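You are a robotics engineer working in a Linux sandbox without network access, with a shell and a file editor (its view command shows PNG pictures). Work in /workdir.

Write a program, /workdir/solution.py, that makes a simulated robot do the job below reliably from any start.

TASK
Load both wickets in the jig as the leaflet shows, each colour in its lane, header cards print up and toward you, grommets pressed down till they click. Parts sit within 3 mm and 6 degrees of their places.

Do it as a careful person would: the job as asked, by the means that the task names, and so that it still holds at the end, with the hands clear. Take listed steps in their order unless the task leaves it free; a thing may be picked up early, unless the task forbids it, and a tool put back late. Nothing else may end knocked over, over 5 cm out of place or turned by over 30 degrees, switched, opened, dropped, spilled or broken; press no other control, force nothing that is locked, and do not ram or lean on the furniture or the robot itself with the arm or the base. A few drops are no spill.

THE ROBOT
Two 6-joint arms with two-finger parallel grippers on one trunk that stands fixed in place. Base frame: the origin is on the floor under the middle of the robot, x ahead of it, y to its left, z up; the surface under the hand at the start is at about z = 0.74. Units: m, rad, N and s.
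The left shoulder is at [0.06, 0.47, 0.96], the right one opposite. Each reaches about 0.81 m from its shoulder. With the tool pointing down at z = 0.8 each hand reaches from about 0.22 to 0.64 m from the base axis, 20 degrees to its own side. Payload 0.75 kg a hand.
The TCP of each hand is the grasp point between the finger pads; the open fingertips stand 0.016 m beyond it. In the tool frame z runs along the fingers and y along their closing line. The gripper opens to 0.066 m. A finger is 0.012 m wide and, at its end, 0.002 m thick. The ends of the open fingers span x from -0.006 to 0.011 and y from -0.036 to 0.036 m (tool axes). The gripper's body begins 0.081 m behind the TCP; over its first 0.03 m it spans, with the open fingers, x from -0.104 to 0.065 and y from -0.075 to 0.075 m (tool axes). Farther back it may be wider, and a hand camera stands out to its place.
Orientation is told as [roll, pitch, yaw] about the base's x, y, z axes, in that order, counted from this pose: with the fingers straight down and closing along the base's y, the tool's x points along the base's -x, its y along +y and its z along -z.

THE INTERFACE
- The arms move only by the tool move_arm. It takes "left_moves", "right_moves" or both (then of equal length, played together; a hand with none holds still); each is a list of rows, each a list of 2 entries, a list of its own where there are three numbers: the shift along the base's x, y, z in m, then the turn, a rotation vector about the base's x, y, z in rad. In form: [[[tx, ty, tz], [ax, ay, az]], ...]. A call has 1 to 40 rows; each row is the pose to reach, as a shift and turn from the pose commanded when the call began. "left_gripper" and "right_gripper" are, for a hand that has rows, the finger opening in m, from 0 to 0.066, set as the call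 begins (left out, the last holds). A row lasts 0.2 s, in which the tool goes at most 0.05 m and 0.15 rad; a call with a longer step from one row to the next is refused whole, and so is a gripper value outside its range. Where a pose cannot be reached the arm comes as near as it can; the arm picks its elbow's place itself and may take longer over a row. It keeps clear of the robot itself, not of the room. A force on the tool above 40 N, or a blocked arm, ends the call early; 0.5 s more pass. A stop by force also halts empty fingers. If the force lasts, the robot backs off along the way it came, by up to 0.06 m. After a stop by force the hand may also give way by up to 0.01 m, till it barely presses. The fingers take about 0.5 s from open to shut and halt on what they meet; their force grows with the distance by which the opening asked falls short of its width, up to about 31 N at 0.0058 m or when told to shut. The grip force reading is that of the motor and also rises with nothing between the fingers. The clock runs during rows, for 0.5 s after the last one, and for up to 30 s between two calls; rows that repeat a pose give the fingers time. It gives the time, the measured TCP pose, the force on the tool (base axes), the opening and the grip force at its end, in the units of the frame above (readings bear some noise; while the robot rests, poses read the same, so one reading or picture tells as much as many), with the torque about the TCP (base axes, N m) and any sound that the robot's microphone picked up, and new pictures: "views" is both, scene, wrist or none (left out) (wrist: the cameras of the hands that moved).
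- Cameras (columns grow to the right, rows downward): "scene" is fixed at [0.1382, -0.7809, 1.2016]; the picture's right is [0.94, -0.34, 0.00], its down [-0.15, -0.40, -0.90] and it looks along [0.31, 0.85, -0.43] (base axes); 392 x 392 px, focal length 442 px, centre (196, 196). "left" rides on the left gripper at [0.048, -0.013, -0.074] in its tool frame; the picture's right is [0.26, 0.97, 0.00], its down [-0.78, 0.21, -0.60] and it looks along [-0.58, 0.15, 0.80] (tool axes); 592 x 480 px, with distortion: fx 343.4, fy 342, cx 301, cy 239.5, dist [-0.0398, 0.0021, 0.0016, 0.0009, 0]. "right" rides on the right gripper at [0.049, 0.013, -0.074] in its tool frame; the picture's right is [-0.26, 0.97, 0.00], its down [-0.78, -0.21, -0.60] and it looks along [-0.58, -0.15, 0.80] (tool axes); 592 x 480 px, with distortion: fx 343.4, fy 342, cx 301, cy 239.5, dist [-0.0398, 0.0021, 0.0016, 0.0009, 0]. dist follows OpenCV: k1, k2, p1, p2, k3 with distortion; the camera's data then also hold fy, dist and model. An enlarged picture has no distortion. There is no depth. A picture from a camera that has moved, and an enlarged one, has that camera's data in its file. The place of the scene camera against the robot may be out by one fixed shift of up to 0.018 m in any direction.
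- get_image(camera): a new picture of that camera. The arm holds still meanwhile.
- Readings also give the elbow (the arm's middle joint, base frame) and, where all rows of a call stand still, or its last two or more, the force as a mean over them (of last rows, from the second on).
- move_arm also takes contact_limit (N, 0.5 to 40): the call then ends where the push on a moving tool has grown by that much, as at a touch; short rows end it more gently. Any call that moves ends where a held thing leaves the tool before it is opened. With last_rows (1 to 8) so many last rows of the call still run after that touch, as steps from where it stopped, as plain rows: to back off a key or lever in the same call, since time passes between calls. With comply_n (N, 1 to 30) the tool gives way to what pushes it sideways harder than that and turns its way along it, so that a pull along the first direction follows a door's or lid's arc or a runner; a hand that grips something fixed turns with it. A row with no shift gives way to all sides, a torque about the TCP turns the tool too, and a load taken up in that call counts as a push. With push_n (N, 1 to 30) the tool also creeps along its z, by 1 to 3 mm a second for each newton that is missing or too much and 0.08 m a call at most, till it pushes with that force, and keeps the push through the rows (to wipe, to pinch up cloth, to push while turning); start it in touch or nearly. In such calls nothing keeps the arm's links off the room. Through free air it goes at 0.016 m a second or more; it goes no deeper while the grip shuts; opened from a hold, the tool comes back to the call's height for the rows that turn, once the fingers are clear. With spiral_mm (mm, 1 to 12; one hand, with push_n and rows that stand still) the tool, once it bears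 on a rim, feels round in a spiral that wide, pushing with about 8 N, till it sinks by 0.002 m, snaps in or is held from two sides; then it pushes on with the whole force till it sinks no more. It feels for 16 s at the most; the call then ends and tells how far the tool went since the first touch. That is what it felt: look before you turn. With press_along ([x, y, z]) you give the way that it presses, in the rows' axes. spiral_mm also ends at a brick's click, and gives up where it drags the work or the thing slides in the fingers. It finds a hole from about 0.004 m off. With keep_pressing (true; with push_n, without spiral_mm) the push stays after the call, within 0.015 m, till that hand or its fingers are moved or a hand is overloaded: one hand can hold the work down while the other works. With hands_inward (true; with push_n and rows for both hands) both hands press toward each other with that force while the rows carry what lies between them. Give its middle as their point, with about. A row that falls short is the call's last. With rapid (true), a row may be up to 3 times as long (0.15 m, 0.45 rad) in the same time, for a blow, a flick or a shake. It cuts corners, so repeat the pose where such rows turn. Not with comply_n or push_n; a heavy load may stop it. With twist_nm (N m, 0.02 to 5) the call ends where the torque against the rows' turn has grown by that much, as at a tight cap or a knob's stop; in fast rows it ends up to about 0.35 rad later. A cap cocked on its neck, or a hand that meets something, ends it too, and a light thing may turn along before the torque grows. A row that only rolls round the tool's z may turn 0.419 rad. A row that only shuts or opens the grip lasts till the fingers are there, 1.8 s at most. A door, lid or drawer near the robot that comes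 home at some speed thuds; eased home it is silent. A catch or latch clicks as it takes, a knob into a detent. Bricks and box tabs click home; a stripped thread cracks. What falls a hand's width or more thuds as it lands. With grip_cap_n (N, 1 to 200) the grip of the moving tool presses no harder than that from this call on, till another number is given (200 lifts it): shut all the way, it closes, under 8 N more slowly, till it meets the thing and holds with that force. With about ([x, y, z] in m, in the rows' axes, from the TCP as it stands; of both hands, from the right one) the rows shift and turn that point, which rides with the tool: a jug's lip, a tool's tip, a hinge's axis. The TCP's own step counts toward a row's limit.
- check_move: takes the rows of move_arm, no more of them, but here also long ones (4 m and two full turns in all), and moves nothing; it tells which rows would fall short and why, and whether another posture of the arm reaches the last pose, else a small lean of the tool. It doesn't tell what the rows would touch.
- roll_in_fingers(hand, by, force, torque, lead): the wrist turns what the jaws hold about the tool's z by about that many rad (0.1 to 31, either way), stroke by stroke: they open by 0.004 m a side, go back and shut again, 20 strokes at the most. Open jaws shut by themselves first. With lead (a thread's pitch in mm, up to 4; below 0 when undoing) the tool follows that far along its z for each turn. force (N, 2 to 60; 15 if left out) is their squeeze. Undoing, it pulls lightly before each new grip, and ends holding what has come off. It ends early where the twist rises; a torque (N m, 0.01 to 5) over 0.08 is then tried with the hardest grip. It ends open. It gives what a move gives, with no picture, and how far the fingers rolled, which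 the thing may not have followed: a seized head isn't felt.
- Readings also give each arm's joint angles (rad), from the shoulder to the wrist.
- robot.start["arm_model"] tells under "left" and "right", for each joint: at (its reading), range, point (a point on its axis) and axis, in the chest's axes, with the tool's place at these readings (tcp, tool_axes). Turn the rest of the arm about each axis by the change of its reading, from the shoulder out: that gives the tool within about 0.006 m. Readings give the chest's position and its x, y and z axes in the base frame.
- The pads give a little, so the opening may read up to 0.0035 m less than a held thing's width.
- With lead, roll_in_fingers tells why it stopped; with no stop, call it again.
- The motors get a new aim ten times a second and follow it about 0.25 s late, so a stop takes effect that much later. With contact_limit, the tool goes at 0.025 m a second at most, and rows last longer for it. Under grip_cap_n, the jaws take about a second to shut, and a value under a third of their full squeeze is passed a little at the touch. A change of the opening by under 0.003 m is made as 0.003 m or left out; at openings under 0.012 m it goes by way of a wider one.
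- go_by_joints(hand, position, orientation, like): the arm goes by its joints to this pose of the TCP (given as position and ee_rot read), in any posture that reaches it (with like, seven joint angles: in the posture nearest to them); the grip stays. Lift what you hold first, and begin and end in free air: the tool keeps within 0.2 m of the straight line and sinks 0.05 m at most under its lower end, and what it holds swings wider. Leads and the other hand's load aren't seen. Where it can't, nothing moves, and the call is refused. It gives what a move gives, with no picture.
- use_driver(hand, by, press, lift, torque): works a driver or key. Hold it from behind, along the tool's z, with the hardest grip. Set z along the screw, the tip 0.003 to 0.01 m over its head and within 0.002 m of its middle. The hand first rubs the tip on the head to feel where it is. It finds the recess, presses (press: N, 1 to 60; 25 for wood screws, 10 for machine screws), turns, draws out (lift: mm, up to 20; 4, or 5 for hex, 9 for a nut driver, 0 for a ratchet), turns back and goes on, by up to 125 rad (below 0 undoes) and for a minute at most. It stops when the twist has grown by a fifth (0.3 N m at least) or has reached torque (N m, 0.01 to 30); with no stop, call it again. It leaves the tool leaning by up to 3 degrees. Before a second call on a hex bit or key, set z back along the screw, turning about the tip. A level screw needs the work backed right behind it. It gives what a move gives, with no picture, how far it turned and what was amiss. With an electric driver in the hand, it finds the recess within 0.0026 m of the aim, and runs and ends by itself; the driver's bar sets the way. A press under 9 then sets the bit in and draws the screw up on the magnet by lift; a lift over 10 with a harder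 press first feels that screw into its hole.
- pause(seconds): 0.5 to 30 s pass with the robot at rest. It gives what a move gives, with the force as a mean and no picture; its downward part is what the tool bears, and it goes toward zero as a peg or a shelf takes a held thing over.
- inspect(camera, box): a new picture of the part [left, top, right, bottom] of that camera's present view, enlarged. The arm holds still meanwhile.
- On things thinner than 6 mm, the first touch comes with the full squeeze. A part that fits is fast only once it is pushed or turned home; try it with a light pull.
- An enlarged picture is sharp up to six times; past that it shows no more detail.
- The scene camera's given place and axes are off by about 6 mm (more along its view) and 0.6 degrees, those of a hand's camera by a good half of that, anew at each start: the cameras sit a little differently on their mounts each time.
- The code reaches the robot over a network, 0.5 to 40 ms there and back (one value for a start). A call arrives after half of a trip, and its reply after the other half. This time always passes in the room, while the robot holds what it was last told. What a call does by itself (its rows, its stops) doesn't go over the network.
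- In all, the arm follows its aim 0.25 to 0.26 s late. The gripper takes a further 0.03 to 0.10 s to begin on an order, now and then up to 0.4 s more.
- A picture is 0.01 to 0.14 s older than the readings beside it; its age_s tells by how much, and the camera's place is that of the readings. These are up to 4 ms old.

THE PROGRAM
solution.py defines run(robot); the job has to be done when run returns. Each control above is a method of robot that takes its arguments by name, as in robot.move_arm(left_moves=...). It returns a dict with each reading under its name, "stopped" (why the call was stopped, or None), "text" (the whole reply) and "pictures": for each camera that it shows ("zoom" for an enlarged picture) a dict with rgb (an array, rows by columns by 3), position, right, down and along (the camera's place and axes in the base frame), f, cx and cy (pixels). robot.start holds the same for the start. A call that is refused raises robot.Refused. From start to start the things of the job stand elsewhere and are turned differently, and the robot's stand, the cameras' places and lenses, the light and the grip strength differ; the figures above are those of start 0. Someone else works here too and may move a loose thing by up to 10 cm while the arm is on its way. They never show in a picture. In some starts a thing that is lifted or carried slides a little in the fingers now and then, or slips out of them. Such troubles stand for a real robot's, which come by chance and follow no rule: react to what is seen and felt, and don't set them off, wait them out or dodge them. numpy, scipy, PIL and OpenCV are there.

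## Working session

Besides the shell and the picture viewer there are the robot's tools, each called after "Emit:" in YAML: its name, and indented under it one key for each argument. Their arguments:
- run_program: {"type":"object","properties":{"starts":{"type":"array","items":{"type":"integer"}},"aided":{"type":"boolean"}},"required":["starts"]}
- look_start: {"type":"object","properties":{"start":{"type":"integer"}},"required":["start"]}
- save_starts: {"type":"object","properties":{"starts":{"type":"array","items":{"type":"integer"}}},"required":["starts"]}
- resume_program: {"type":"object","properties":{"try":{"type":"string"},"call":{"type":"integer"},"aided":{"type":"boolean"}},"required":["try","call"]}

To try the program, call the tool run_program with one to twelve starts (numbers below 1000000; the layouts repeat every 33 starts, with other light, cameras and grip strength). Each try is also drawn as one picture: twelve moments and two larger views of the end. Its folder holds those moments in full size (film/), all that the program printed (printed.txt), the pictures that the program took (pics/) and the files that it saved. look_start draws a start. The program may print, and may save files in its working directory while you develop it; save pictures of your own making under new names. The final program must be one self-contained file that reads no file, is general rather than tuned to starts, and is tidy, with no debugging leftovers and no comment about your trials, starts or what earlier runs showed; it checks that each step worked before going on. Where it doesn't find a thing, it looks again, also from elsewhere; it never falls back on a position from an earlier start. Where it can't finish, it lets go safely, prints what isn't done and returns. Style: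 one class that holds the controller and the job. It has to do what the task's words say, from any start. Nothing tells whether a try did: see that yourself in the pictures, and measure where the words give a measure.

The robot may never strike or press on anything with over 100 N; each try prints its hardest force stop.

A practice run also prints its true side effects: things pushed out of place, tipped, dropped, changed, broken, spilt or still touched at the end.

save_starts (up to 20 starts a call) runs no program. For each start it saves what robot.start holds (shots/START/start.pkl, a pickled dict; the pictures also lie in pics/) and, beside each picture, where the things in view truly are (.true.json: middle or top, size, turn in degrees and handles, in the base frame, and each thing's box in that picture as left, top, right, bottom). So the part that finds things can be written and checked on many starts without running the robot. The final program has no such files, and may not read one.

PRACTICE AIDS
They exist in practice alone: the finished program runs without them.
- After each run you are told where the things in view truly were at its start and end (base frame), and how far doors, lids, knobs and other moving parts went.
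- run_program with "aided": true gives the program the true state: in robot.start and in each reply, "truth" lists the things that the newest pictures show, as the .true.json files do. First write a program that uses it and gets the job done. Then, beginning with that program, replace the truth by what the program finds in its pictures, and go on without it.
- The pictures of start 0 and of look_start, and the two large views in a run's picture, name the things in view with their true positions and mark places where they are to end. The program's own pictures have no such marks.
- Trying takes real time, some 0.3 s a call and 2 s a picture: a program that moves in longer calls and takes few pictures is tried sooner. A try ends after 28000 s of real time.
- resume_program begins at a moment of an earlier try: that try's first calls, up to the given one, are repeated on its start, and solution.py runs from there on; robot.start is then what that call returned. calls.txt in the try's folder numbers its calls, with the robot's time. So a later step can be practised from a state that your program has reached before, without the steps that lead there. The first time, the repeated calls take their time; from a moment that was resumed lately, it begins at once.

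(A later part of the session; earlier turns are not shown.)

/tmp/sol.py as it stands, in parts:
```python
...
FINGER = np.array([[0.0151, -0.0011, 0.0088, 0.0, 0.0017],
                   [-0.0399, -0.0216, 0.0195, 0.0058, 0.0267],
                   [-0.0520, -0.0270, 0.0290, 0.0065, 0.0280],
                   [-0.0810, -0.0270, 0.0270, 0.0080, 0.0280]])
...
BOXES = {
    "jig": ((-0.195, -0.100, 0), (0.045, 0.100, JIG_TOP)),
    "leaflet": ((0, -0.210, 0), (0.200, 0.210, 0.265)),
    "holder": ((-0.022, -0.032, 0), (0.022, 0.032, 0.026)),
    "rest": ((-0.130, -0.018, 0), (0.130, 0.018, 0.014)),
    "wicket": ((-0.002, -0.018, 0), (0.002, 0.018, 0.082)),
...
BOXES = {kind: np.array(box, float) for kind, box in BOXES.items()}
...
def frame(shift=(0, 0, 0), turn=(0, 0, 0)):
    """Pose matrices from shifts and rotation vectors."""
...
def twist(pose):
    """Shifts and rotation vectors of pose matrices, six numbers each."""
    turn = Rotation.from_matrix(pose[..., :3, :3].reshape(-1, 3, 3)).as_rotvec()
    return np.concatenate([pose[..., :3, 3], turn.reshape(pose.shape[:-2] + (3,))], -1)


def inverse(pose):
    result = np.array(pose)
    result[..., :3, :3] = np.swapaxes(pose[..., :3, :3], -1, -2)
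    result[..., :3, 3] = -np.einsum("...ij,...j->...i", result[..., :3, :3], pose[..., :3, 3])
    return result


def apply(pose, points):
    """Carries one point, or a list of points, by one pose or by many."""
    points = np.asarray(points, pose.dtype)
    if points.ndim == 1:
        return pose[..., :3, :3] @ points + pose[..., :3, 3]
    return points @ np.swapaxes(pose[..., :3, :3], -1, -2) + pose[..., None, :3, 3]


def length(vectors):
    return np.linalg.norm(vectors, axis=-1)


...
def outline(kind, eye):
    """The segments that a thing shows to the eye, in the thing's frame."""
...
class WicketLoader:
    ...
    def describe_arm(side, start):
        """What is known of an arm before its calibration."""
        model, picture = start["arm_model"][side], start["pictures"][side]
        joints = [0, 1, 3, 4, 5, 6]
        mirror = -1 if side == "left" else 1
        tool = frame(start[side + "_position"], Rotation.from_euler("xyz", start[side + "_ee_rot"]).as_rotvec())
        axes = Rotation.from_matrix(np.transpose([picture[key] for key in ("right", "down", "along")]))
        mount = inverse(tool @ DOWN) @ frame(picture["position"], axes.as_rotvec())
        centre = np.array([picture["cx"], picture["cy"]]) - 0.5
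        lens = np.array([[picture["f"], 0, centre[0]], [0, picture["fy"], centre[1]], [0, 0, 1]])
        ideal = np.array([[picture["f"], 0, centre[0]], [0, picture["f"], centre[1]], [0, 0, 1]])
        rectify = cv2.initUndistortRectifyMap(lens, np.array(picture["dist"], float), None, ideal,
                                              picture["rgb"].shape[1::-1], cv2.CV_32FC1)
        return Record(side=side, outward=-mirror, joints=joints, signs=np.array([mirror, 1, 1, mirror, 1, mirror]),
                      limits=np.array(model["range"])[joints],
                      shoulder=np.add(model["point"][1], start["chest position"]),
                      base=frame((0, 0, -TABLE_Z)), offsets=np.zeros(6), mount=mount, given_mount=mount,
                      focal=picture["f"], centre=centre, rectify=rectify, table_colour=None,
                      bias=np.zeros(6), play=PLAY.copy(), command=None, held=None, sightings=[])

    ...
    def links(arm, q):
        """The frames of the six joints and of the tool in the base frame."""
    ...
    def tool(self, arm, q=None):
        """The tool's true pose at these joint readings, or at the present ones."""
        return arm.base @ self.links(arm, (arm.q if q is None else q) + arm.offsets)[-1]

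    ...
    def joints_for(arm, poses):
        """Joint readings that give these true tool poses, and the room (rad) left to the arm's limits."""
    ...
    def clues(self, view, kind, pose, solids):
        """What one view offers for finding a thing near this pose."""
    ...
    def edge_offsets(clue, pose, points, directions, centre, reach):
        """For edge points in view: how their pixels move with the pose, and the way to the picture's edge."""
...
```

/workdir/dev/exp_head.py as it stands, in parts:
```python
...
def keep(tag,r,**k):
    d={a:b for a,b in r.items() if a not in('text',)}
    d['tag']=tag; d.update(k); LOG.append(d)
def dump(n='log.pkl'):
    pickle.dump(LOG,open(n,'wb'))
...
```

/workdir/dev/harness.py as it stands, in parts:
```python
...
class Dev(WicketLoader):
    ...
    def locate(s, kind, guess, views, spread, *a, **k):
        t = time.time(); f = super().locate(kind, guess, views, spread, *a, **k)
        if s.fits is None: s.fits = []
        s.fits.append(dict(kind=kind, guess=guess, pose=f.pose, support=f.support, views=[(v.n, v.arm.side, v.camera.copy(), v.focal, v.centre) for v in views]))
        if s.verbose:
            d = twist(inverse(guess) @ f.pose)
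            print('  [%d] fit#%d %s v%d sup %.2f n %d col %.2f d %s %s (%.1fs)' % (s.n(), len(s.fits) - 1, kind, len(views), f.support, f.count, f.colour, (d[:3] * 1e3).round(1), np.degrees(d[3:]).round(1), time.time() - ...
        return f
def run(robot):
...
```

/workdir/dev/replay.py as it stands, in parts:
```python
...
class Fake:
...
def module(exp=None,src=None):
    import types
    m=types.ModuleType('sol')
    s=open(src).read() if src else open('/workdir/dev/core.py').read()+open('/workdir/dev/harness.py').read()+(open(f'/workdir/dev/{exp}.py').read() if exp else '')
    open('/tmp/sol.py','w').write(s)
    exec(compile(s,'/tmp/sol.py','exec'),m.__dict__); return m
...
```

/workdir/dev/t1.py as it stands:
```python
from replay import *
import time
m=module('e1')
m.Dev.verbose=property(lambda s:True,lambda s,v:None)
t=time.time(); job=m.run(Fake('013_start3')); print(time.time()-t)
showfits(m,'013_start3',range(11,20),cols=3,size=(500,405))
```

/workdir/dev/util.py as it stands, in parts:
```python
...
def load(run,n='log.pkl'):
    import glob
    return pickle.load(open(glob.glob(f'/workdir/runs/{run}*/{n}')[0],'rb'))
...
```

Emit:
run_program:
  starts: [3,4,16,2,9,32]
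  aided: true

```text
start 3: the program ran to its end; ended at 119 s after 72 calls; force stops 0; side effects: none; picture: runs/014_start3/film.png
truly, at the start (base frame, m): wire wicket middle [0.503, 0.382, 0.786], turned -121.0 degrees; backing card middle [0.33, 0.531, 0.756], turned -76.0 degrees; blue bag wad middle [0.356, 0.308, 0.747], turned -91.0 degrees; blue bag wad middle [0.349, 0.386, 0.747], turned -87.0 degrees; header card middle [0.477, 0.567, 0.756], turned -76.0 degrees; wire wicket middle [0.553, -0.007, 0.786], turned -79.0 degrees; backing card middle [0.418, -0.251, 0.756], turned -72.0 degrees; pink bag wad middle [0.31, -0.008, 0.747], turned -88.0 degrees; pink bag wad middle [0.369, -0.105, 0.747], turned -85.0 degrees; header card middle [0.563, -0.204, 0.756], turned -72.0 degrees; rubber grommet middle [0.585, 0.22, 0.746], turned 131.0 degrees; rubber grommet middle [0.571, 0.334, 0.746], turned 93.0 degrees; rubber grommet middle [0.256, 0.056, 0.746], turned 33.0 degrees; rubber grommet middle [0.577, 0.079, 0.746], turned 29.0 degrees; wire holder middle [0.503, 0.382, 0.753], turned -121.0 degrees; wire holder middle [0.553, -0.007, 0.753], turned -79.0 degrees
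truly, at the end (base frame, m): wire wicket middle [0.503, 0.382, 0.786], turned -121.0 degrees; backing card middle [0.33, 0.531, 0.756], turned -76.0 degrees; blue bag wad middle [0.356, 0.308, 0.747], turned -91.0 degrees; blue bag wad middle [0.349, 0.386, 0.747], turned -87.0 degrees; header card middle [0.477, 0.567, 0.756], turned -76.0 degrees; backing card middle [0.418, -0.251, 0.756], turned -72.0 degrees; pink bag wad middle [0.31, -0.008, 0.747], turned -88.0 degrees; pink bag wad middle [0.369, -0.105, 0.747], turned -85.0 degrees; header card middle [0.563, -0.204, 0.756], turned -72.0 degrees; rubber grommet middle [0.571, 0.334, 0.746], turned 93.0 degrees; card rest middle [0.375, 0.542, 0.747], turned -76.0 degrees; card rest middle [0.463, -0.237, 0.747], turned -72.0 degrees; wire holder middle [0.503, 0.382, 0.753], turned -121.0 degrees
left 10 jig [ 0.4833  0.1452  0.7409 -0.011 ] finger [ 0.3 -0.1 -0.2 -4.4  1.5 -2. ] rms [0.2  0.18 0.13 0.79 1.15 0.99] minsup 0.61
right 10 jig [0.4815 0.1469 0.7409 0.0009] finger [ 0.2  0.1 -0.   2.4  0.6  1.5] rms [0.46 0.23 0.44 2.06 2.7  1.76] minsup 0.61
calls 73 real 59 s robot 119 s

start 4: the program ran to its end; ended at 106 s after 68 calls; force stops 0; side effects: none; picture: runs/014_start4/film.png
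truly, at the start (base frame, m): wire wicket middle [0.469, 0.063, 0.786], turned -101.0 degrees; backing card middle [0.348, 0.245, 0.756], turned -90.0 degrees; blue bag wad middle [0.307, 0.074, 0.747], turned -85.0 degrees; blue bag wad middle [0.342, 0.17, 0.747], turned -88.0 degrees; header card middle [0.5, 0.245, 0.756], turned -90.0 degrees; wire wicket middle [0.454, -0.239, 0.786], turned -83.0 degrees; backing card middle [0.323, -0.445, 0.756], turned -77.0 degrees; pink bag wad middle [0.309, -0.29, 0.747], turned -68.0 degrees; pink bag wad middle [0.596, -0.491, 0.747], turned 17.0 degrees; header card middle [0.471, -0.411, 0.756], turned -77.0 degrees; rubber grommet middle [0.529, 0.152, 0.746], turned -70.0 degrees; rubber grommet middle [0.517, -0.318, 0.746], turned 35.0 degrees; wire holder middle [0.469, 0.063, 0.753], turned -101.0 degrees; wire holder middle [0.454, -0.239, 0.753], turned -83.0 degrees; card rest middle [0.369, -0.435, 0.747], turned -77.0 degrees; card rest middle [0.395, 0.245, 0.747], turned -90.0 degrees
truly, at the end (base frame, m): backing card middle [0.348, 0.245, 0.756], turned -90.0 degrees; blue bag wad middle [0.307, 0.074, 0.747], turned -85.0 degrees; blue bag wad middle [0.342, 0.17, 0.747], turned -88.0 degrees; header card middle [0.5, 0.245, 0.756], turned -90.0 degrees; wire wicket middle [0.454, -0.239, 0.786], turned -83.0 degrees; backing card middle [0.323, -0.445, 0.756], turned -77.0 degrees; pink bag wad middle [0.309, -0.29, 0.747], turned -68.0 degrees; pink bag wad middle [0.596, -0.491, 0.747], turned 17.0 degrees; header card middle [0.471, -0.411, 0.756], turned -77.0 degrees; rubber grommet middle [0.475, 0.182, 0.746], turned 178.0 degrees; rubber grommet middle [0.517, -0.318, 0.746],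 turned 35.0 degrees; card rest middle [0.369, -0.435, 0.747], turned -77.0 degrees; wire holder middle [0.454, -0.239, 0.753], turned -83.0 degrees; folded teal t-shirt middle [0.347, 0.76, 0.771], turned -89.0 degrees; folded teal t-shirt middle [0.35, 0.764, 0.75], turned -91.0 degrees; card rest middle [0.395, 0.245, 0.747], turned -90.0 degrees
left 10 jig [ 0.472  -0.1062  0.7409 -0.0121] finger [ 0.2  0.   0.  -4.3  0.4 -2.1] rms [ 0.27  0.52  0.65 26.05  3.35  0.71] minsup 0.85
right 10 jig [ 0.4792 -0.0961  0.7406  0.0059] finger [ 0.3  0.1 -0.1  3.5  1.6  2. ] rms [0.13 0.14 0.73 1.09 6.01 0.74] minsup 0.85
calls 69 real 52 s robot 106 s

start 16: the program ran to its end; ended at 114 s after 70 calls; force stops 0; side effects: none; picture: runs/014_start16/film.png
truly, at the start (base frame, m): wire wicket middle [0.484, 0.156, 0.786], turned -61.0 degrees; backing card middle [0.524, 0.347, 0.756], turned -92.0 degrees; blue bag wad middle [0.371, 0.202, 0.747], turned -12.0 degrees; blue bag wad middle [0.549, 0.459, 0.747], turned 102.0 degrees; header card middle [0.676, 0.342, 0.756], turned -92.0 degrees; wire wicket middle [0.634, -0.117, 0.786], turned -115.0 degrees; backing card middle [0.386, -0.351, 0.756], turned -88.0 degrees; pink bag wad middle [0.35, -0.169, 0.747], turned -99.0 degrees; pink bag wad middle [0.399, -0.268, 0.747], turned -92.0 degrees; header card middle [0.538, -0.346, 0.756], turned -88.0 degrees; rubber grommet middle [0.626, -0.022, 0.746], turned 160.0 degrees; rubber grommet middle [0.645, 0.118, 0.746], turned -171.0 degrees; rubber grommet middle [0.6, -0.295, 0.746], turned -13.0 degrees; rubber grommet middle [0.431, -0.435, 0.746], turned -143.0 degrees; wire holder middle [0.484, 0.156, 0.753], turned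 -61.0 degrees; card rest middle [0.433, -0.349, 0.747], turned -88.0 degrees
truly, at the end (base frame, m): backing card middle [0.524, 0.347, 0.756], turned -92.0 degrees; blue bag wad middle [0.371, 0.202, 0.747], turned -12.0 degrees; blue bag wad middle [0.549, 0.459, 0.747], turned 102.0 degrees; header card middle [0.676, 0.342, 0.756], turned -92.0 degrees; wire wicket middle [0.634, -0.117, 0.786], turned -115.0 degrees; backing card middle [0.386, -0.351, 0.756], turned -88.0 degrees; pink bag wad middle [0.35, -0.169, 0.747], turned -99.0 degrees; pink bag wad middle [0.399, -0.268, 0.747], turned -92.0 degrees; header card middle [0.538, -0.346, 0.756], turned -88.0 degrees; rubber grommet middle [0.6, -0.295, 0.746], turned -13.0 degrees; rubber grommet middle [0.431, -0.435, 0.746], turned -143.0 degrees; card rest middle [0.433, -0.349, 0.747], turned -88.0 degrees; wire holder middle [0.634, -0.117, 0.753], turned -115.0 degrees; folded teal t-shirt middle [0.397, 0.86, 0.771], turned -89.0 degrees; folded teal t-shirt middle [0.4, 0.864, 0.75], turned -91.0 degrees; card rest middle [0.571, 0.346, 0.747], turned -92.0 degrees
left 10 jig [ 0.5243 -0.0044  0.7393 -0.0089] finger [ 0.2 -0.1  0.  -3.7  1.1 -2.4] rms [0.24 0.14 0.18 0.91 2.52 0.68] minsup 0.87
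right 10 jig [ 0.5317 -0.0081  0.7406 -0.0102] finger [ 0.4  0.2 -0.2  3.   0.8  1.7] rms [0.28 0.11 0.34 1.58 3.03 1.2 ] minsup 0.87
calls 71 real 58 s robot 114 s

start 2: the program ran to its end; ended at 113 s after 70 calls; force stops 0; side effects: none; picture: runs/014_start2/film.png
truly, at the start (base frame, m): wire wicket middle [0.487, 0.237, 0.786], turned -90.0 degrees; backing card middle [0.342, 0.458, 0.756], turned -87.0 degrees; blue bag wad middle [0.585, 0.117, 0.747], turned 178.0 degrees; blue bag wad middle [0.282, 0.279, 0.747], turned -68.0 degrees; header card middle [0.494, 0.467, 0.756], turned -87.0 degrees; backing card middle [0.323, -0.245, 0.756], turned -81.0 degrees; pink bag wad middle [0.343, -0.061, 0.747], turned -81.0 degrees; pink bag wad middle [0.328, -0.15, 0.747], turned -91.0 degrees; header card middle [0.473, -0.221, 0.756], turned -81.0 degrees; rubber grommet middle [0.609, 0.344, 0.746], turned 58.0 degrees; rubber grommet middle [0.658, -0.13, 0.746], turned -102.0 degrees; rubber grommet middle [0.565, -0.159, 0.746], turned 129.0 degrees; card rest middle [0.37, -0.237, 0.747], turned -81.0 degrees; wire holder middle [0.487, 0.237, 0.753], turned -90.0 degrees; wire holder middle [0.493, -0.043, 0.753], turned -104.0 degrees; card rest middle [0.389, 0.461, 0.747], turned -87.0 degrees
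truly, at the end (base frame, m): wire wicket middle [0.487, 0.237, 0.786], turned -90.0 degrees; backing card middle [0.342, 0.458, 0.756], turned -87.0 degrees; blue bag wad middle [0.585, 0.117, 0.747], turned 178.0 degrees; blue bag wad middle [0.282, 0.279, 0.747], turned -68.0 degrees; header card middle [0.494, 0.467, 0.756], turned -87.0 degrees; backing card middle [0.323, -0.245, 0.756], turned -81.0 degrees; pink bag wad middle [0.343, -0.061, 0.747], turned -81.0 degrees; pink bag wad middle [0.328, -0.15, 0.747], turned -91.0 degrees; header card middle [0.473, -0.221, 0.756], turned -81.0 degrees; rubber grommet middle [0.609, 0.344, 0.746], turned 58.0 degrees; rubber grommet middle [0.464, 0.317, 0.746], turned -11.0 degrees; card rest middle [0.389, 0.461, 0.747], turned -87.0 degrees; card rest middle [0.37, -0.237, 0.747], turned -81.0 degrees; wire holder middle [0.493, -0.043, 0.753], turned -104.0 degrees; wire holder middle [0.487, 0.237, 0.753], turned -90.0 degrees
left 10 jig [ 0.474   0.0984  0.7406 -0.0065] finger [ 0.2 -0.2 -0.  -3.8  1.2 -2.2] rms [0.2  0.13 0.19 1.43 1.88 0.47] minsup 0.87
right 10 jig [0.4772 0.1021 0.742  0.0041] finger [0.3 0.  0.1 5.5 1.1 3.2] rms [ 0.47  0.38  1.05  2.73 10.03  3.01] minsup 0.87
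calls 71 real 57 s robot 113 s

start 9: the program ran to its end; ended at 118 s after 71 calls; force stops 0; side effects: none; picture: runs/014_start9/film.png
truly, at the start (base frame, m): wire wicket middle [0.5, 0.193, 0.786], turned -87.0 degrees; backing card middle [0.43, 0.306, 0.756], turned -90.0 degrees; blue bag wad middle [0.398, 0.115, 0.747], turned -90.0 degrees; blue bag wad middle [0.359, 0.206, 0.747], turned -100.0 degrees; header card middle [0.582, 0.305, 0.756], turned -90.0 degrees; wire wicket middle [0.538, -0.209, 0.786], turned -71.0 degrees; backing card middle [0.354, -0.44, 0.756], turned -76.0 degrees; pink bag wad middle [0.389, -0.22, 0.747], turned 93.0 degrees; pink bag wad middle [0.379, -0.314, 0.747], turned -91.0 degrees; header card middle [0.501, -0.402, 0.756], turned -76.0 degrees; rubber grommet middle [0.618, 0.088, 0.746], turned 9.0 degrees; rubber grommet middle [0.546, 0.061, 0.746], turned -8.0 degrees; rubber grommet middle [0.539, -0.329, 0.746], turned 75.0 degrees; card rest middle [0.4, -0.428, 0.747], turned -76.0 degrees; wire holder middle [0.538, -0.209, 0.753], turned -71.0 degrees; wire holder middle [0.5, 0.193, 0.753], turned -87.0 degrees
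truly, at the end (base frame, m): wire wicket middle [0.5, 0.193, 0.786], turned -87.0 degrees; backing card middle [0.43, 0.306, 0.756], turned -90.0 degrees; blue bag wad middle [0.398, 0.115, 0.747], turned -90.0 degrees; blue bag wad middle [0.359, 0.206, 0.747], turned -100.0 degrees; header card middle [0.582, 0.305, 0.756], turned -90.0 degrees; wire wicket middle [0.538, -0.209, 0.786], turned -71.0 degrees; backing card middle [0.354, -0.44, 0.756], turned -76.0 degrees; pink bag wad middle [0.389, -0.22, 0.747], turned 93.0 degrees; pink bag wad middle [0.379, -0.314, 0.747], turned -91.0 degrees; header card middle [0.501, -0.402, 0.756], turned -76.0 degrees; rubber grommet middle [0.539, -0.329, 0.746], turned 75.0 degrees; card rest middle [0.4, -0.428, 0.747], turned -76.0 degrees; wire holder middle [0.538, -0.209, 0.753], turned -71.0 degrees; folded teal t-shirt middle [0.397, 0.81, 0.771], turned -89.0 degrees; card rest middle [0.477, 0.306, 0.747], turned -90.0 degrees; folded teal t-shirt middle [0.4, 0.814, 0.75], turned -91.0 degrees
left 10 jig [ 0.5443 -0.0455  0.7418  0.008 ] finger [ 0.4  0.   0.  -2.8  0.1 -1.8] rms [0.4  0.23 0.27 1.31 3.1  0.76] minsup 0.84
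right 10 jig [ 0.534  -0.0601  0.741  -0.0185] finger [ 0.4  0.1 -0.   4.7 -0.5  2.4] rms [0.28 0.12 0.3  1.55 2.92 1.23] minsup 0.84
calls 72 real 57 s robot 118 s

start 32: the program ran to its end; ended at 115 s after 70 calls; force stops 0; side effects: none; picture: runs/014_start32/film.png
truly, at the start (base frame, m): wire wicket middle [0.583, 0.371, 0.786], turned -75.0 degrees; backing card middle [0.407, 0.521, 0.756], turned -95.0 degrees; blue bag wad middle [0.286, 0.254, 0.747], turned -4.0 degrees; blue bag wad middle [0.405, 0.405, 0.747], turned -87.0 degrees; wire wicket middle [0.583, -0.062, 0.786], turned -91.0 degrees; backing card middle [0.383, -0.194, 0.756], turned -90.0 degrees; pink bag wad middle [0.377, -0.307, 0.747], turned -115.0 degrees; pink bag wad middle [0.406, -0.095, 0.747], turned -76.0 degrees; header card middle [0.535, -0.195, 0.756], turned -90.0 degrees; rubber grommet middle [0.481, 0.323, 0.746], turned 155.0 degrees; rubber grommet middle [0.617, 0.3, 0.746], turned 103.0 degrees; rubber grommet middle [0.499, -0.307, 0.746], turned -170.0 degrees; rubber grommet middle [0.61, 0.09, 0.746], turned 48.0 degrees; wire holder middle [0.583, 0.371, 0.753], turned -75.0 degrees; card rest middle [0.454, 0.517, 0.747], turned -95.0 degrees; card rest middle [0.43, -0.194, 0.747], turned -90.0 degrees
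truly, at the end (base frame, m): wire wicket middle [0.583, 0.371, 0.786], turned -75.0 degrees; backing card middle [0.407, 0.521, 0.756], turned -95.0 degrees; blue bag wad middle [0.286, 0.254, 0.747], turned -4.0 degrees; blue bag wad middle [0.405, 0.405, 0.747], turned -87.0 degrees; header card middle [0.558, 0.507, 0.756], turned -95.0 degrees; backing card middle [0.383, -0.194, 0.756], turned -90.0 degrees; pink bag wad middle [0.377, -0.307, 0.747], turned -115.0 degrees; pink bag wad middle [0.406, -0.095, 0.747], turned -76.0 degrees; header card middle [0.535, -0.195, 0.756], turned -90.0 degrees; rubber grommet middle [0.481, 0.323, 0.746], turned 155.0 degrees; rubber grommet middle [0.499, -0.307, 0.746], turned -170.0 degrees; card rest middle [0.454, 0.517, 0.747], turned -95.0 degrees; card rest middle [0.43, -0.194, 0.747], turned -90.0 degrees; wire holder middle [0.583, -0.062, 0.753], turned -91.0 degrees; wire holder middle [0.583, 0.371, 0.753], turned -75.0 degrees
left 10 jig [ 0.5308  0.151   0.741  -0.0001] finger [ 0.3 -0.1 -0.  -4.4  1.  -2.6] rms [0.25 0.21 0.49 6.22 4.32 0.62] minsup 0.85
right 10 jig [0.5182 0.1557 0.7409 0.0089] finger [0.3 0.1 0.  2.7 1.1 1.5] rms [0.22 0.06 0.18 0.99 2.39 0.61] minsup 0.85
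calls 71 real 56 s robot 115 s
```

```bash
cd /workdir/dev; sed -i "s/013_start3/014_start3/g" t1.py; python t1.py | cut -c1-150 | tail -14
```

```text
left 10 jig [ 0.4833  0.1452  0.7409 -0.011 ] finger [ 0.3 -0.1 -0.2 -4.4  1.5 -2. ] rms [0.2  0.18 0.13 0.79 1.15 0.99] minsup 0.61
  [39] fit#11 fingers v1 sup 0.98 n 174 col 0.00 d [-3.3 -0.3  3.5] [ 0.5 -0.  -0.1] (0.0s)
  [39] fit#12 jig v1 sup 0.71 n 235 col 0.94 d [-5.8 -5.6 -0.5] [ 0.4  1.5 -1.7] (0.1s)
  [41] fit#13 jig v1 sup 0.97 n 239 col 0.97 d [-0.8  2.2 -1.3] [-0.2 -0.1 -0.1] (0.1s)
  [43] fit#14 jig v1 sup 0.99 n 275 col 0.97 d [-0.   0.7 -0.5] [ 0.1 -0.   0. ] (0.1s)
  [45] fit#15 jig v1 sup 0.85 n 188 col 0.92 d [-2.2  0.4  0.1] [-0.3  0.3 -0.1] (0.1s)
  [47] fit#16 jig v1 sup 0.81 n 229 col 0.91 d [ 0.6  0.9 -0.8] [-0.1 -0.3  0.3] (0.1s)
  [50] fit#17 jig v1 sup 1.00 n 208 col 0.96 d [-0.2 -0.1 -0.2] [0.  0.2 0.1] (0.1s)
  [54] fit#18 jig v1 sup 1.00 n 257 col 0.93 d [ 0.2 -0.3  0.1] [ 0.1  0.2 -0. ] (0.1s)
  [56] fit#19 jig v1 sup 1.00 n 180 col 0.95 d [0.3 0.5 0. ] [0.1 0.2 0.1] (0.1s)
  [60] fit#20 jig v1 sup 0.91 n 245 col 0.91 d [-0.5 -0.3 -0.1] [-0.1 -0.1  0.1] (0.1s)
right 10 jig [0.4815 0.1469 0.7409 0.0009] finger [ 0.2  0.1 -0.   2.4  0.6  1.5] rms [0.46 0.23 0.44 2.06 2.7  1.76] minsup 0.61
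calls 73 real 5 s robot 119 s
4.574431419372559
```

View /workdir/dev/t.png

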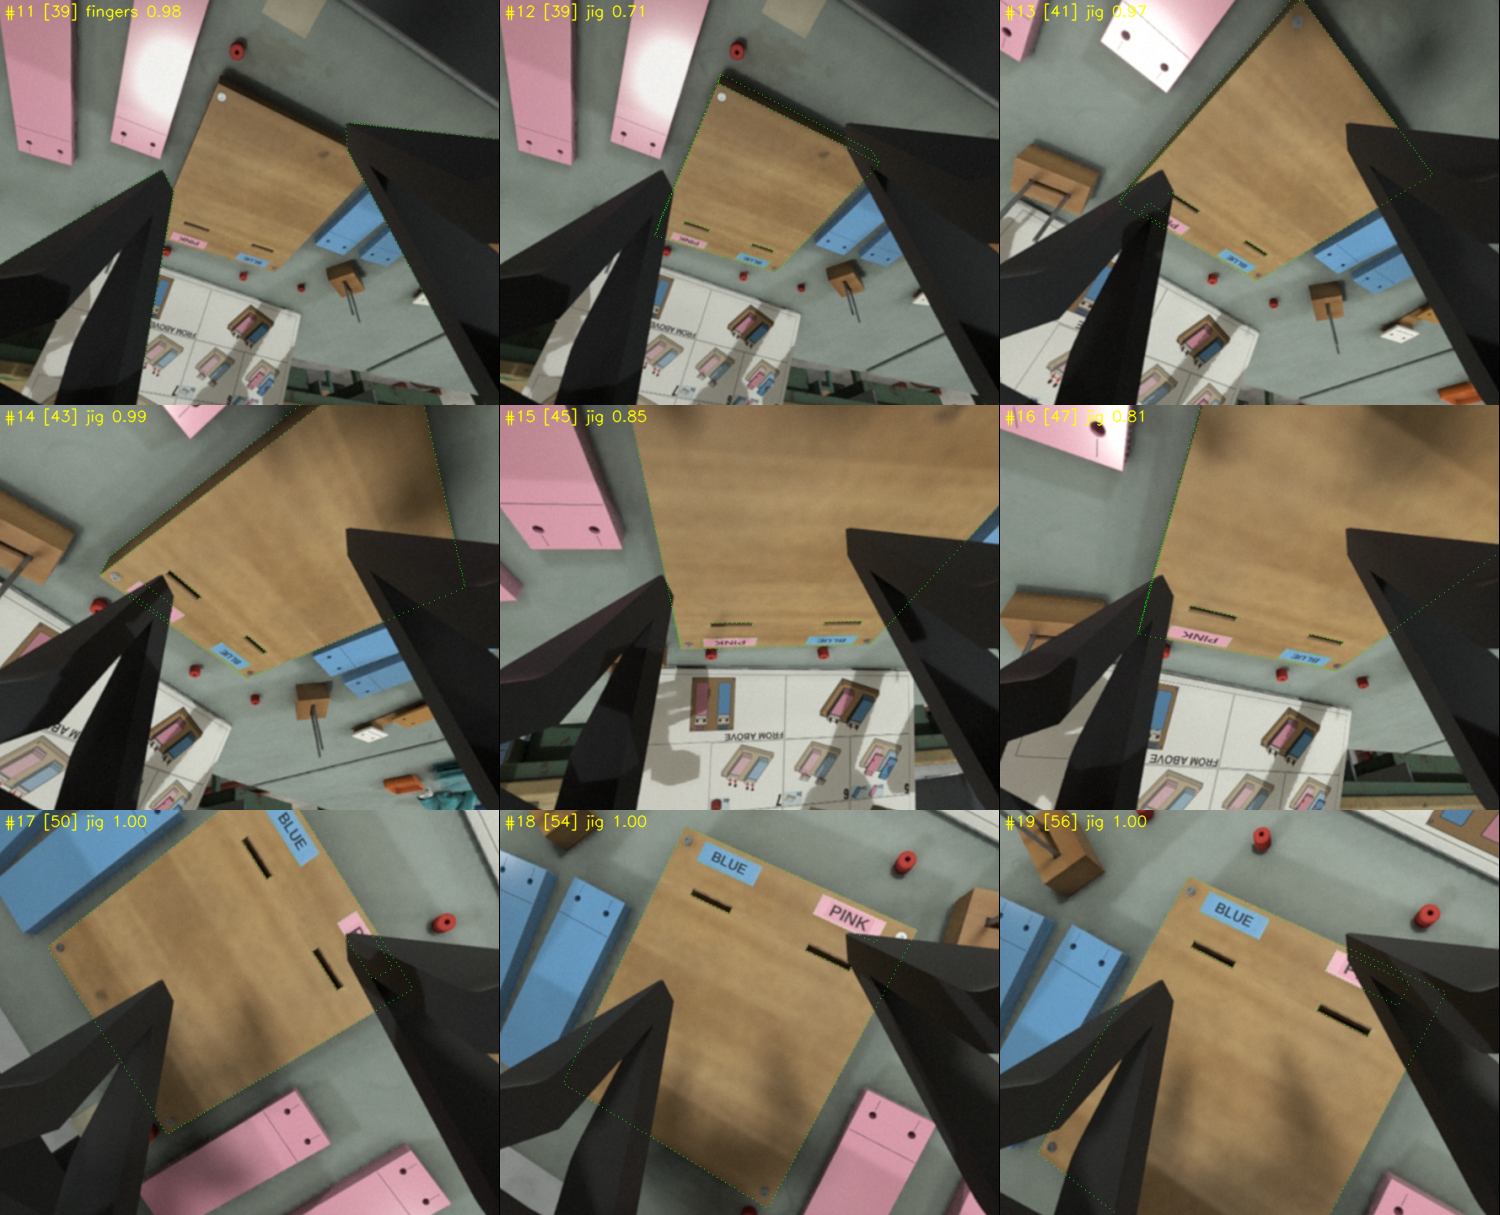

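```bash
cd /workdir/dev; cat > t2.py <<'E'
from replay import *
from scipy.optimize import least_squares
from scipy.spatial.transform import Rotation as Rot
m=module('e1'); import io,contextlib
R=[]
class Keep(m.Dev):
    def prepare_arm(s,arm):
        V=super().prepare_arm(arm); R.append((s,arm,V)); return V
m.Dev=Keep
for st in (3,4,16,2,9,32):
    with contextlib.redirect_stdout(io.StringIO()): m.run(Fake(f'014_start{st}'))
# raw edge measurements
def segs(g):
    x0,x1,hy,th,l0,l1,ly0,ly1,sx,sy,ln=g; T=.026
    m.BOXES['jig']=np.array([[x0,-hy,T-th],[x1,hy,T]]); m.LANE_Y=ln
    m.LABEL=np.array([[l0,ly0,T],[l1,ly1,T]]); m.SLOT=np.array([[-sx,-sy,T],[sx,sy,T]])
g0=np.array([-.195,.045,.1,.026,.024,.041,-.026,.026,.003,.0185,.052]); names='x0 x1 hy th l0 l1 ly0 ly1 sx sy lane'.split()
f0=m.FINGER.copy()
def fing(h): 
    m.FINGER=f0.copy(); m.FINGER[:2]+=h.reshape(2,5)
out=[]
for job,arm,V in R:
    O=[]
    for v in V+[None]:
        kind='jig' if v else 'fingers'
        if v is None: v=V[0]; pose=job.tool(arm,v.q); piv=pose@m.frame(m.TIP)
        else: pose=np.eye(4); piv=None
        fit=job.locate(kind,pose,[v],[.0007]*3+[.003]*3,piv,without=job.things)
        eye=m.apply(m.inverse(fit.pose),v.camera[:3,3])
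        def pts(t=None):
            S=np.array(m.outline(kind,eye)); return S
        S=pts(); dS=[]
        for k in range(21):
            e=np.zeros(21); e[k]=1e-6; segs(g0+e[:11]); fing(e[11:]); S2=pts(); dS.append((S2-S)/1e-6 if S2.shape==S.shape else S*0)
        segs(g0); fing(np.zeros(10)); dS=np.array(dS)
        clue=job.clues(v,kind,fit.pose,np.zeros((0,6,4)))
        I=[];Tt=[]
        for i,(a,b) in enumerate(S):
            n=max(1,int(m.length(b-a)/m.length((a+b)/2-eye)*343/5)); I+=[i]*n; Tt+=list((np.arange(n)+.5)/n)
        I=np.array(I);Tt=np.array(Tt)[:,None]; P=S[I,0]*(1-Tt)+S[I,1]*Tt; D=S[I,1]-S[I,0]; D/=m.length(D)[:,None]; dP=dS[:,I,0]*(1-Tt)+dS[:,I,1]*Tt
        for j in range(len(P)):
            sl,off,w=job.edge_offsets(clue,fit.pose,P[j:j+1],D[j:j+1],np.zeros(3),2)
            if len(w) and w[0]>.3 and abs(off[0])<1.2:
                g=sl[0,:3]@fit.pose[:3,:3]; O.append((V.index(v) if kind=='jig' else -1,np.r_[g,np.cross(P[j],g)],dP[:,j]@g,off[0]))
        O.append((V.index(v) if kind=='jig' else -1,None,m.inverse(v.camera)@fit.pose,None))
    out.append(dict(arm=m.Record(**{k:x for k,x in vars(arm).items() if k not in('rectify','sightings')}),O=O,V=[dict(q=v.q,n=v.n,r=job.robot.log[v.n][2]) for v in V]))
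pickle.dump(out,open('t2.pkl','wb'))
E
sed -i 's/V.index(v)/[id(x) for x in V].index(id(v))/g' t2.py; time python t2.py
cat > t3.py <<'E'
from replay import *
from scipy.spatial.transform import Rotation as Rot
m=module('e1'); out=pickle.load(open('t2.pkl','rb')); W=m.WicketLoader
names='x0 x1 hy th l0 l1 ly0 ly1 sx sy lane'.split()+['f%d%s'%(i,k) for i in(0,1) for k in('z','xf','xr','yi','yo')]+['ux','uz','fore']
def camT(p): return m.frame(p['position'],Rot.from_matrix(np.transpose([p['right'],p['down'],p['along']])).as_rotvec())
def toolT(r,h): return m.frame(r[h+'_position'],Rot.from_euler('xyz',r[h+'_ee_rot']).as_rotvec())@m.DOWN
for mode in('reading','picture'):
  Hs=np.zeros((24,24));bs=np.zeros(24);keep=[]
  for o in out:
    a=o['arm']; V=o['V']; h=a.side
    mt=m.frame(*np.split(np.mean([m.twist(m.inverse(a.given_mount)@m.inverse(toolT(v['r'],h))@camT(v['r']['pictures'][h])) for v in V],0),2)); mt=a.given_mount@mt
    nom=m.Record(**{**vars(a),'base':np.eye(4),'offsets':0})
    Q=[v['q'] if mode=='reading' else W.joints_for(nom,camT(v['r']['pictures'][h])@m.inverse(mt))[0] for v in V]
    def rel(x,i):
        M=a.mount@m.frame(x[12:15],x[15:18])
        if i<0: return m.inverse(M)
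        m.UPPER_ARM=(.05955+x[18],0,.3+x[19]); m.FOREARM=.3+x[20]
        T=m.inverse(m.frame(x[:3],x[3:6])@a.base@W.links(a,Q[i]+a.offsets+x[6:12])[-1]@M); m.UPPER_ARM=(.05955,0,.3); m.FOREARM=.3; return T
    A=[];b=[];E=[]
    for i in range(-1,len(V)):
        T=[x[2] for x in o['O'] if x[0]==i and x[1] is None][0]; X=[x for x in o['O'] if x[0]==i and x[1] is not None]
        Jp=np.array([x[1] for x in X]);Jg=np.array([x[2] for x in X]);off=np.array([x[3] for x in X])
        e=lambda x:m.twist(m.inverse(T)@rel(x,i)); e0=e(np.zeros(21)); Jx=np.array([(e(np.eye(21)[k]*1e-6)-e0)/1e-6 for k in range(21)]).T
        # nuisance camera noise
        Ad=np.array([m.twist(m.inverse(T)@m.frame(*np.split(np.eye(6)[k]*1e-6,2))@T)/1e-6 for k in range(6)]).T
        N=Jp@Ad*([.00015]*3+[.0004]*3)*(1 if i>=0 else .3); Lw=np.linalg.cholesky(np.linalg.inv(N@N.T+np.eye(len(N))*.6**2)).T
        A.append(Lw@np.c_[Jp@Jx[:,:18],Jg,Jp@Jx[:,18:]]); b.append(Lw@(off-Jp@e0)); E.append((Jp,Jx,Jg,off,e0))
    A=np.vstack(A);b=np.concatenate(b); H=A.T@A; g=A.T@b; H[:18,:18]+=np.diag(np.array([1,1,.005,.002,.002,1]+[.025]*6+[.004]*3+[.01]*3)**-2.)
    Hi=np.linalg.inv(H[:18,:18]); Hs+=H[18:,18:]-H[18:,:18]@Hi@H[:18,18:]; bs+=g[18:]-H[18:,:18]@Hi@g[:18]; keep.append((H,g,Hi,E))
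  pr=np.ones(24)*.002; pr[0]=.0005; pr[11]=.0003; pr[16]=1e-6; pr[21:]=.0003
  C=np.linalg.inv(Hs+np.diag(pr**-2.)); G=C@bs
  print(mode,' '.join('%s %.2f(%.2f)'%(n,v*1e3,s*1e3) for n,v,s in zip(names,G,np.sqrt(np.diag(C)))))
  for GG in(G*0,G):
    rs=[]
    for H,g,Hi,E in keep:
        x=np.r_[Hi@(g[:18]-H[:18,18:]@GG),GG[21:]]; r=[np.sqrt(np.mean((off-Jp@(e0+Jx@x)-Jg@GG[:21])**2)) for Jp,Jx,Jg,off,e0 in E]; rs.append((r[0],np.sqrt(np.mean(np.square(r[1:])))))
    print(np.array(rs).T.round(2))
E
python t3.py
```

```text
real	0m47.756s
user	0m46.201s
sys	0m2.227s
Traceback (most recent call last):
  File "/workdir/dev/t3.py", line 26, in <module>
    N=Jp@Ad*([.00015]*3+[.0004]*3)*(1 if i>=0 else .3); Lw=np.linalg.cholesky(np.linalg.inv(N@N.T+np.eye(len(N))*.6**2)).T
      ~~^~~
ValueError: matmul: Input operand 1 has a mismatch in its core dimension 0, with gufunc signature (n?,k),(k,m?)->(n?,m?) (size 6 is different from 0)
```

```bash
cd /workdir/dev; sed -i 's/        Jp=np.array(\[x\[1\] for x in X\])/        if not X: continue\n        Jp=np.array([x[1] for x in X])/' t3.py; python t3.py; python - <<'E'
import pickle
out=pickle.load(open('t2.pkl','rb'))
for o in out[:3]: print([sum(1 for x in o['O'] if x[0]==i) for i in range(-1,9)])
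E
```

```text
reading x0 0.18(0.13) x1 0.27(0.04) hy 0.06(0.07) th -0.76(0.07) l0 0.33(0.03) l1 0.31(0.04) ly0 -0.04(0.03) ly1 0.05(0.03) sx -0.25(0.03) sy -0.19(0.02) lane 0.04(0.04) f0z -0.03(0.22) f0xf -0.28(0.11) f0xr -0.37(0.15) f0yi -0.25(0.07) f0yo 0.25(0.37) f1z -0.00(0.00) f1xf 1.05(0.23) f1xr 0.17(0.18) f1yi -0.88(0.11) f1yo -1.53(0.55) ux -0.01(0.29) uz 0.00(0.21) fore -0.03(0.20)
[[0.37 0.42 0.39 0.36 0.42 0.52 0.4  0.46 0.43 0.49 0.39 0.42]
 [0.37 0.4  0.4  0.36 0.38 0.44 0.38 0.37 0.42 0.45 0.39 0.34]]
[[0.2  0.2  0.16 0.16 0.18 0.21 0.19 0.2  0.18 0.2  0.19 0.17]
 [0.29 0.34 0.36 0.28 0.36 0.31 0.33 0.3  0.37 0.33 0.34 0.27]]
picture x0 0.21(0.13) x1 0.27(0.04) hy 0.04(0.07) th -0.77(0.07) l0 0.32(0.03) l1 0.31(0.04) ly0 -0.04(0.03) ly1 0.05(0.03) sx -0.25(0.03) sy -0.19(0.02) lane 0.03(0.04) f0z -0.02(0.22) f0xf -0.39(0.11) f0xr -0.35(0.15) f0yi -0.15(0.07) f0yo -0.01(0.37) f1z -0.00(0.00) f1xf 1.03(0.23) f1xr 0.23(0.18) f1yi -0.84(0.11) f1yo -1.91(0.55) ux -0.02(0.29) uz -0.08(0.21) fore -0.01(0.20)
[[0.47 0.34 0.33 0.42 0.78 0.51 0.48 0.55 0.54 0.54 0.4  0.34]
 [0.34 0.39 0.36 0.38 0.5  0.46 0.43 0.43 0.55 0.49 0.38 0.34]]
[[0.47 0.23 0.32 0.18 0.45 0.22 0.32 0.26 0.39 0.29 0.43 0.18]
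 [0.34 0.38 0.4  0.27 0.4  0.33 0.4  0.33 0.53 0.35 0.44 0.28]]
[168, 258, 223, 244, 176, 178, 212, 203, 190, 183]
[161, 174, 235, 269, 165, 182, 206, 252, 180, 225]
[169, 203, 239, 218, 178, 191, 187, 214, 193, 186]
```

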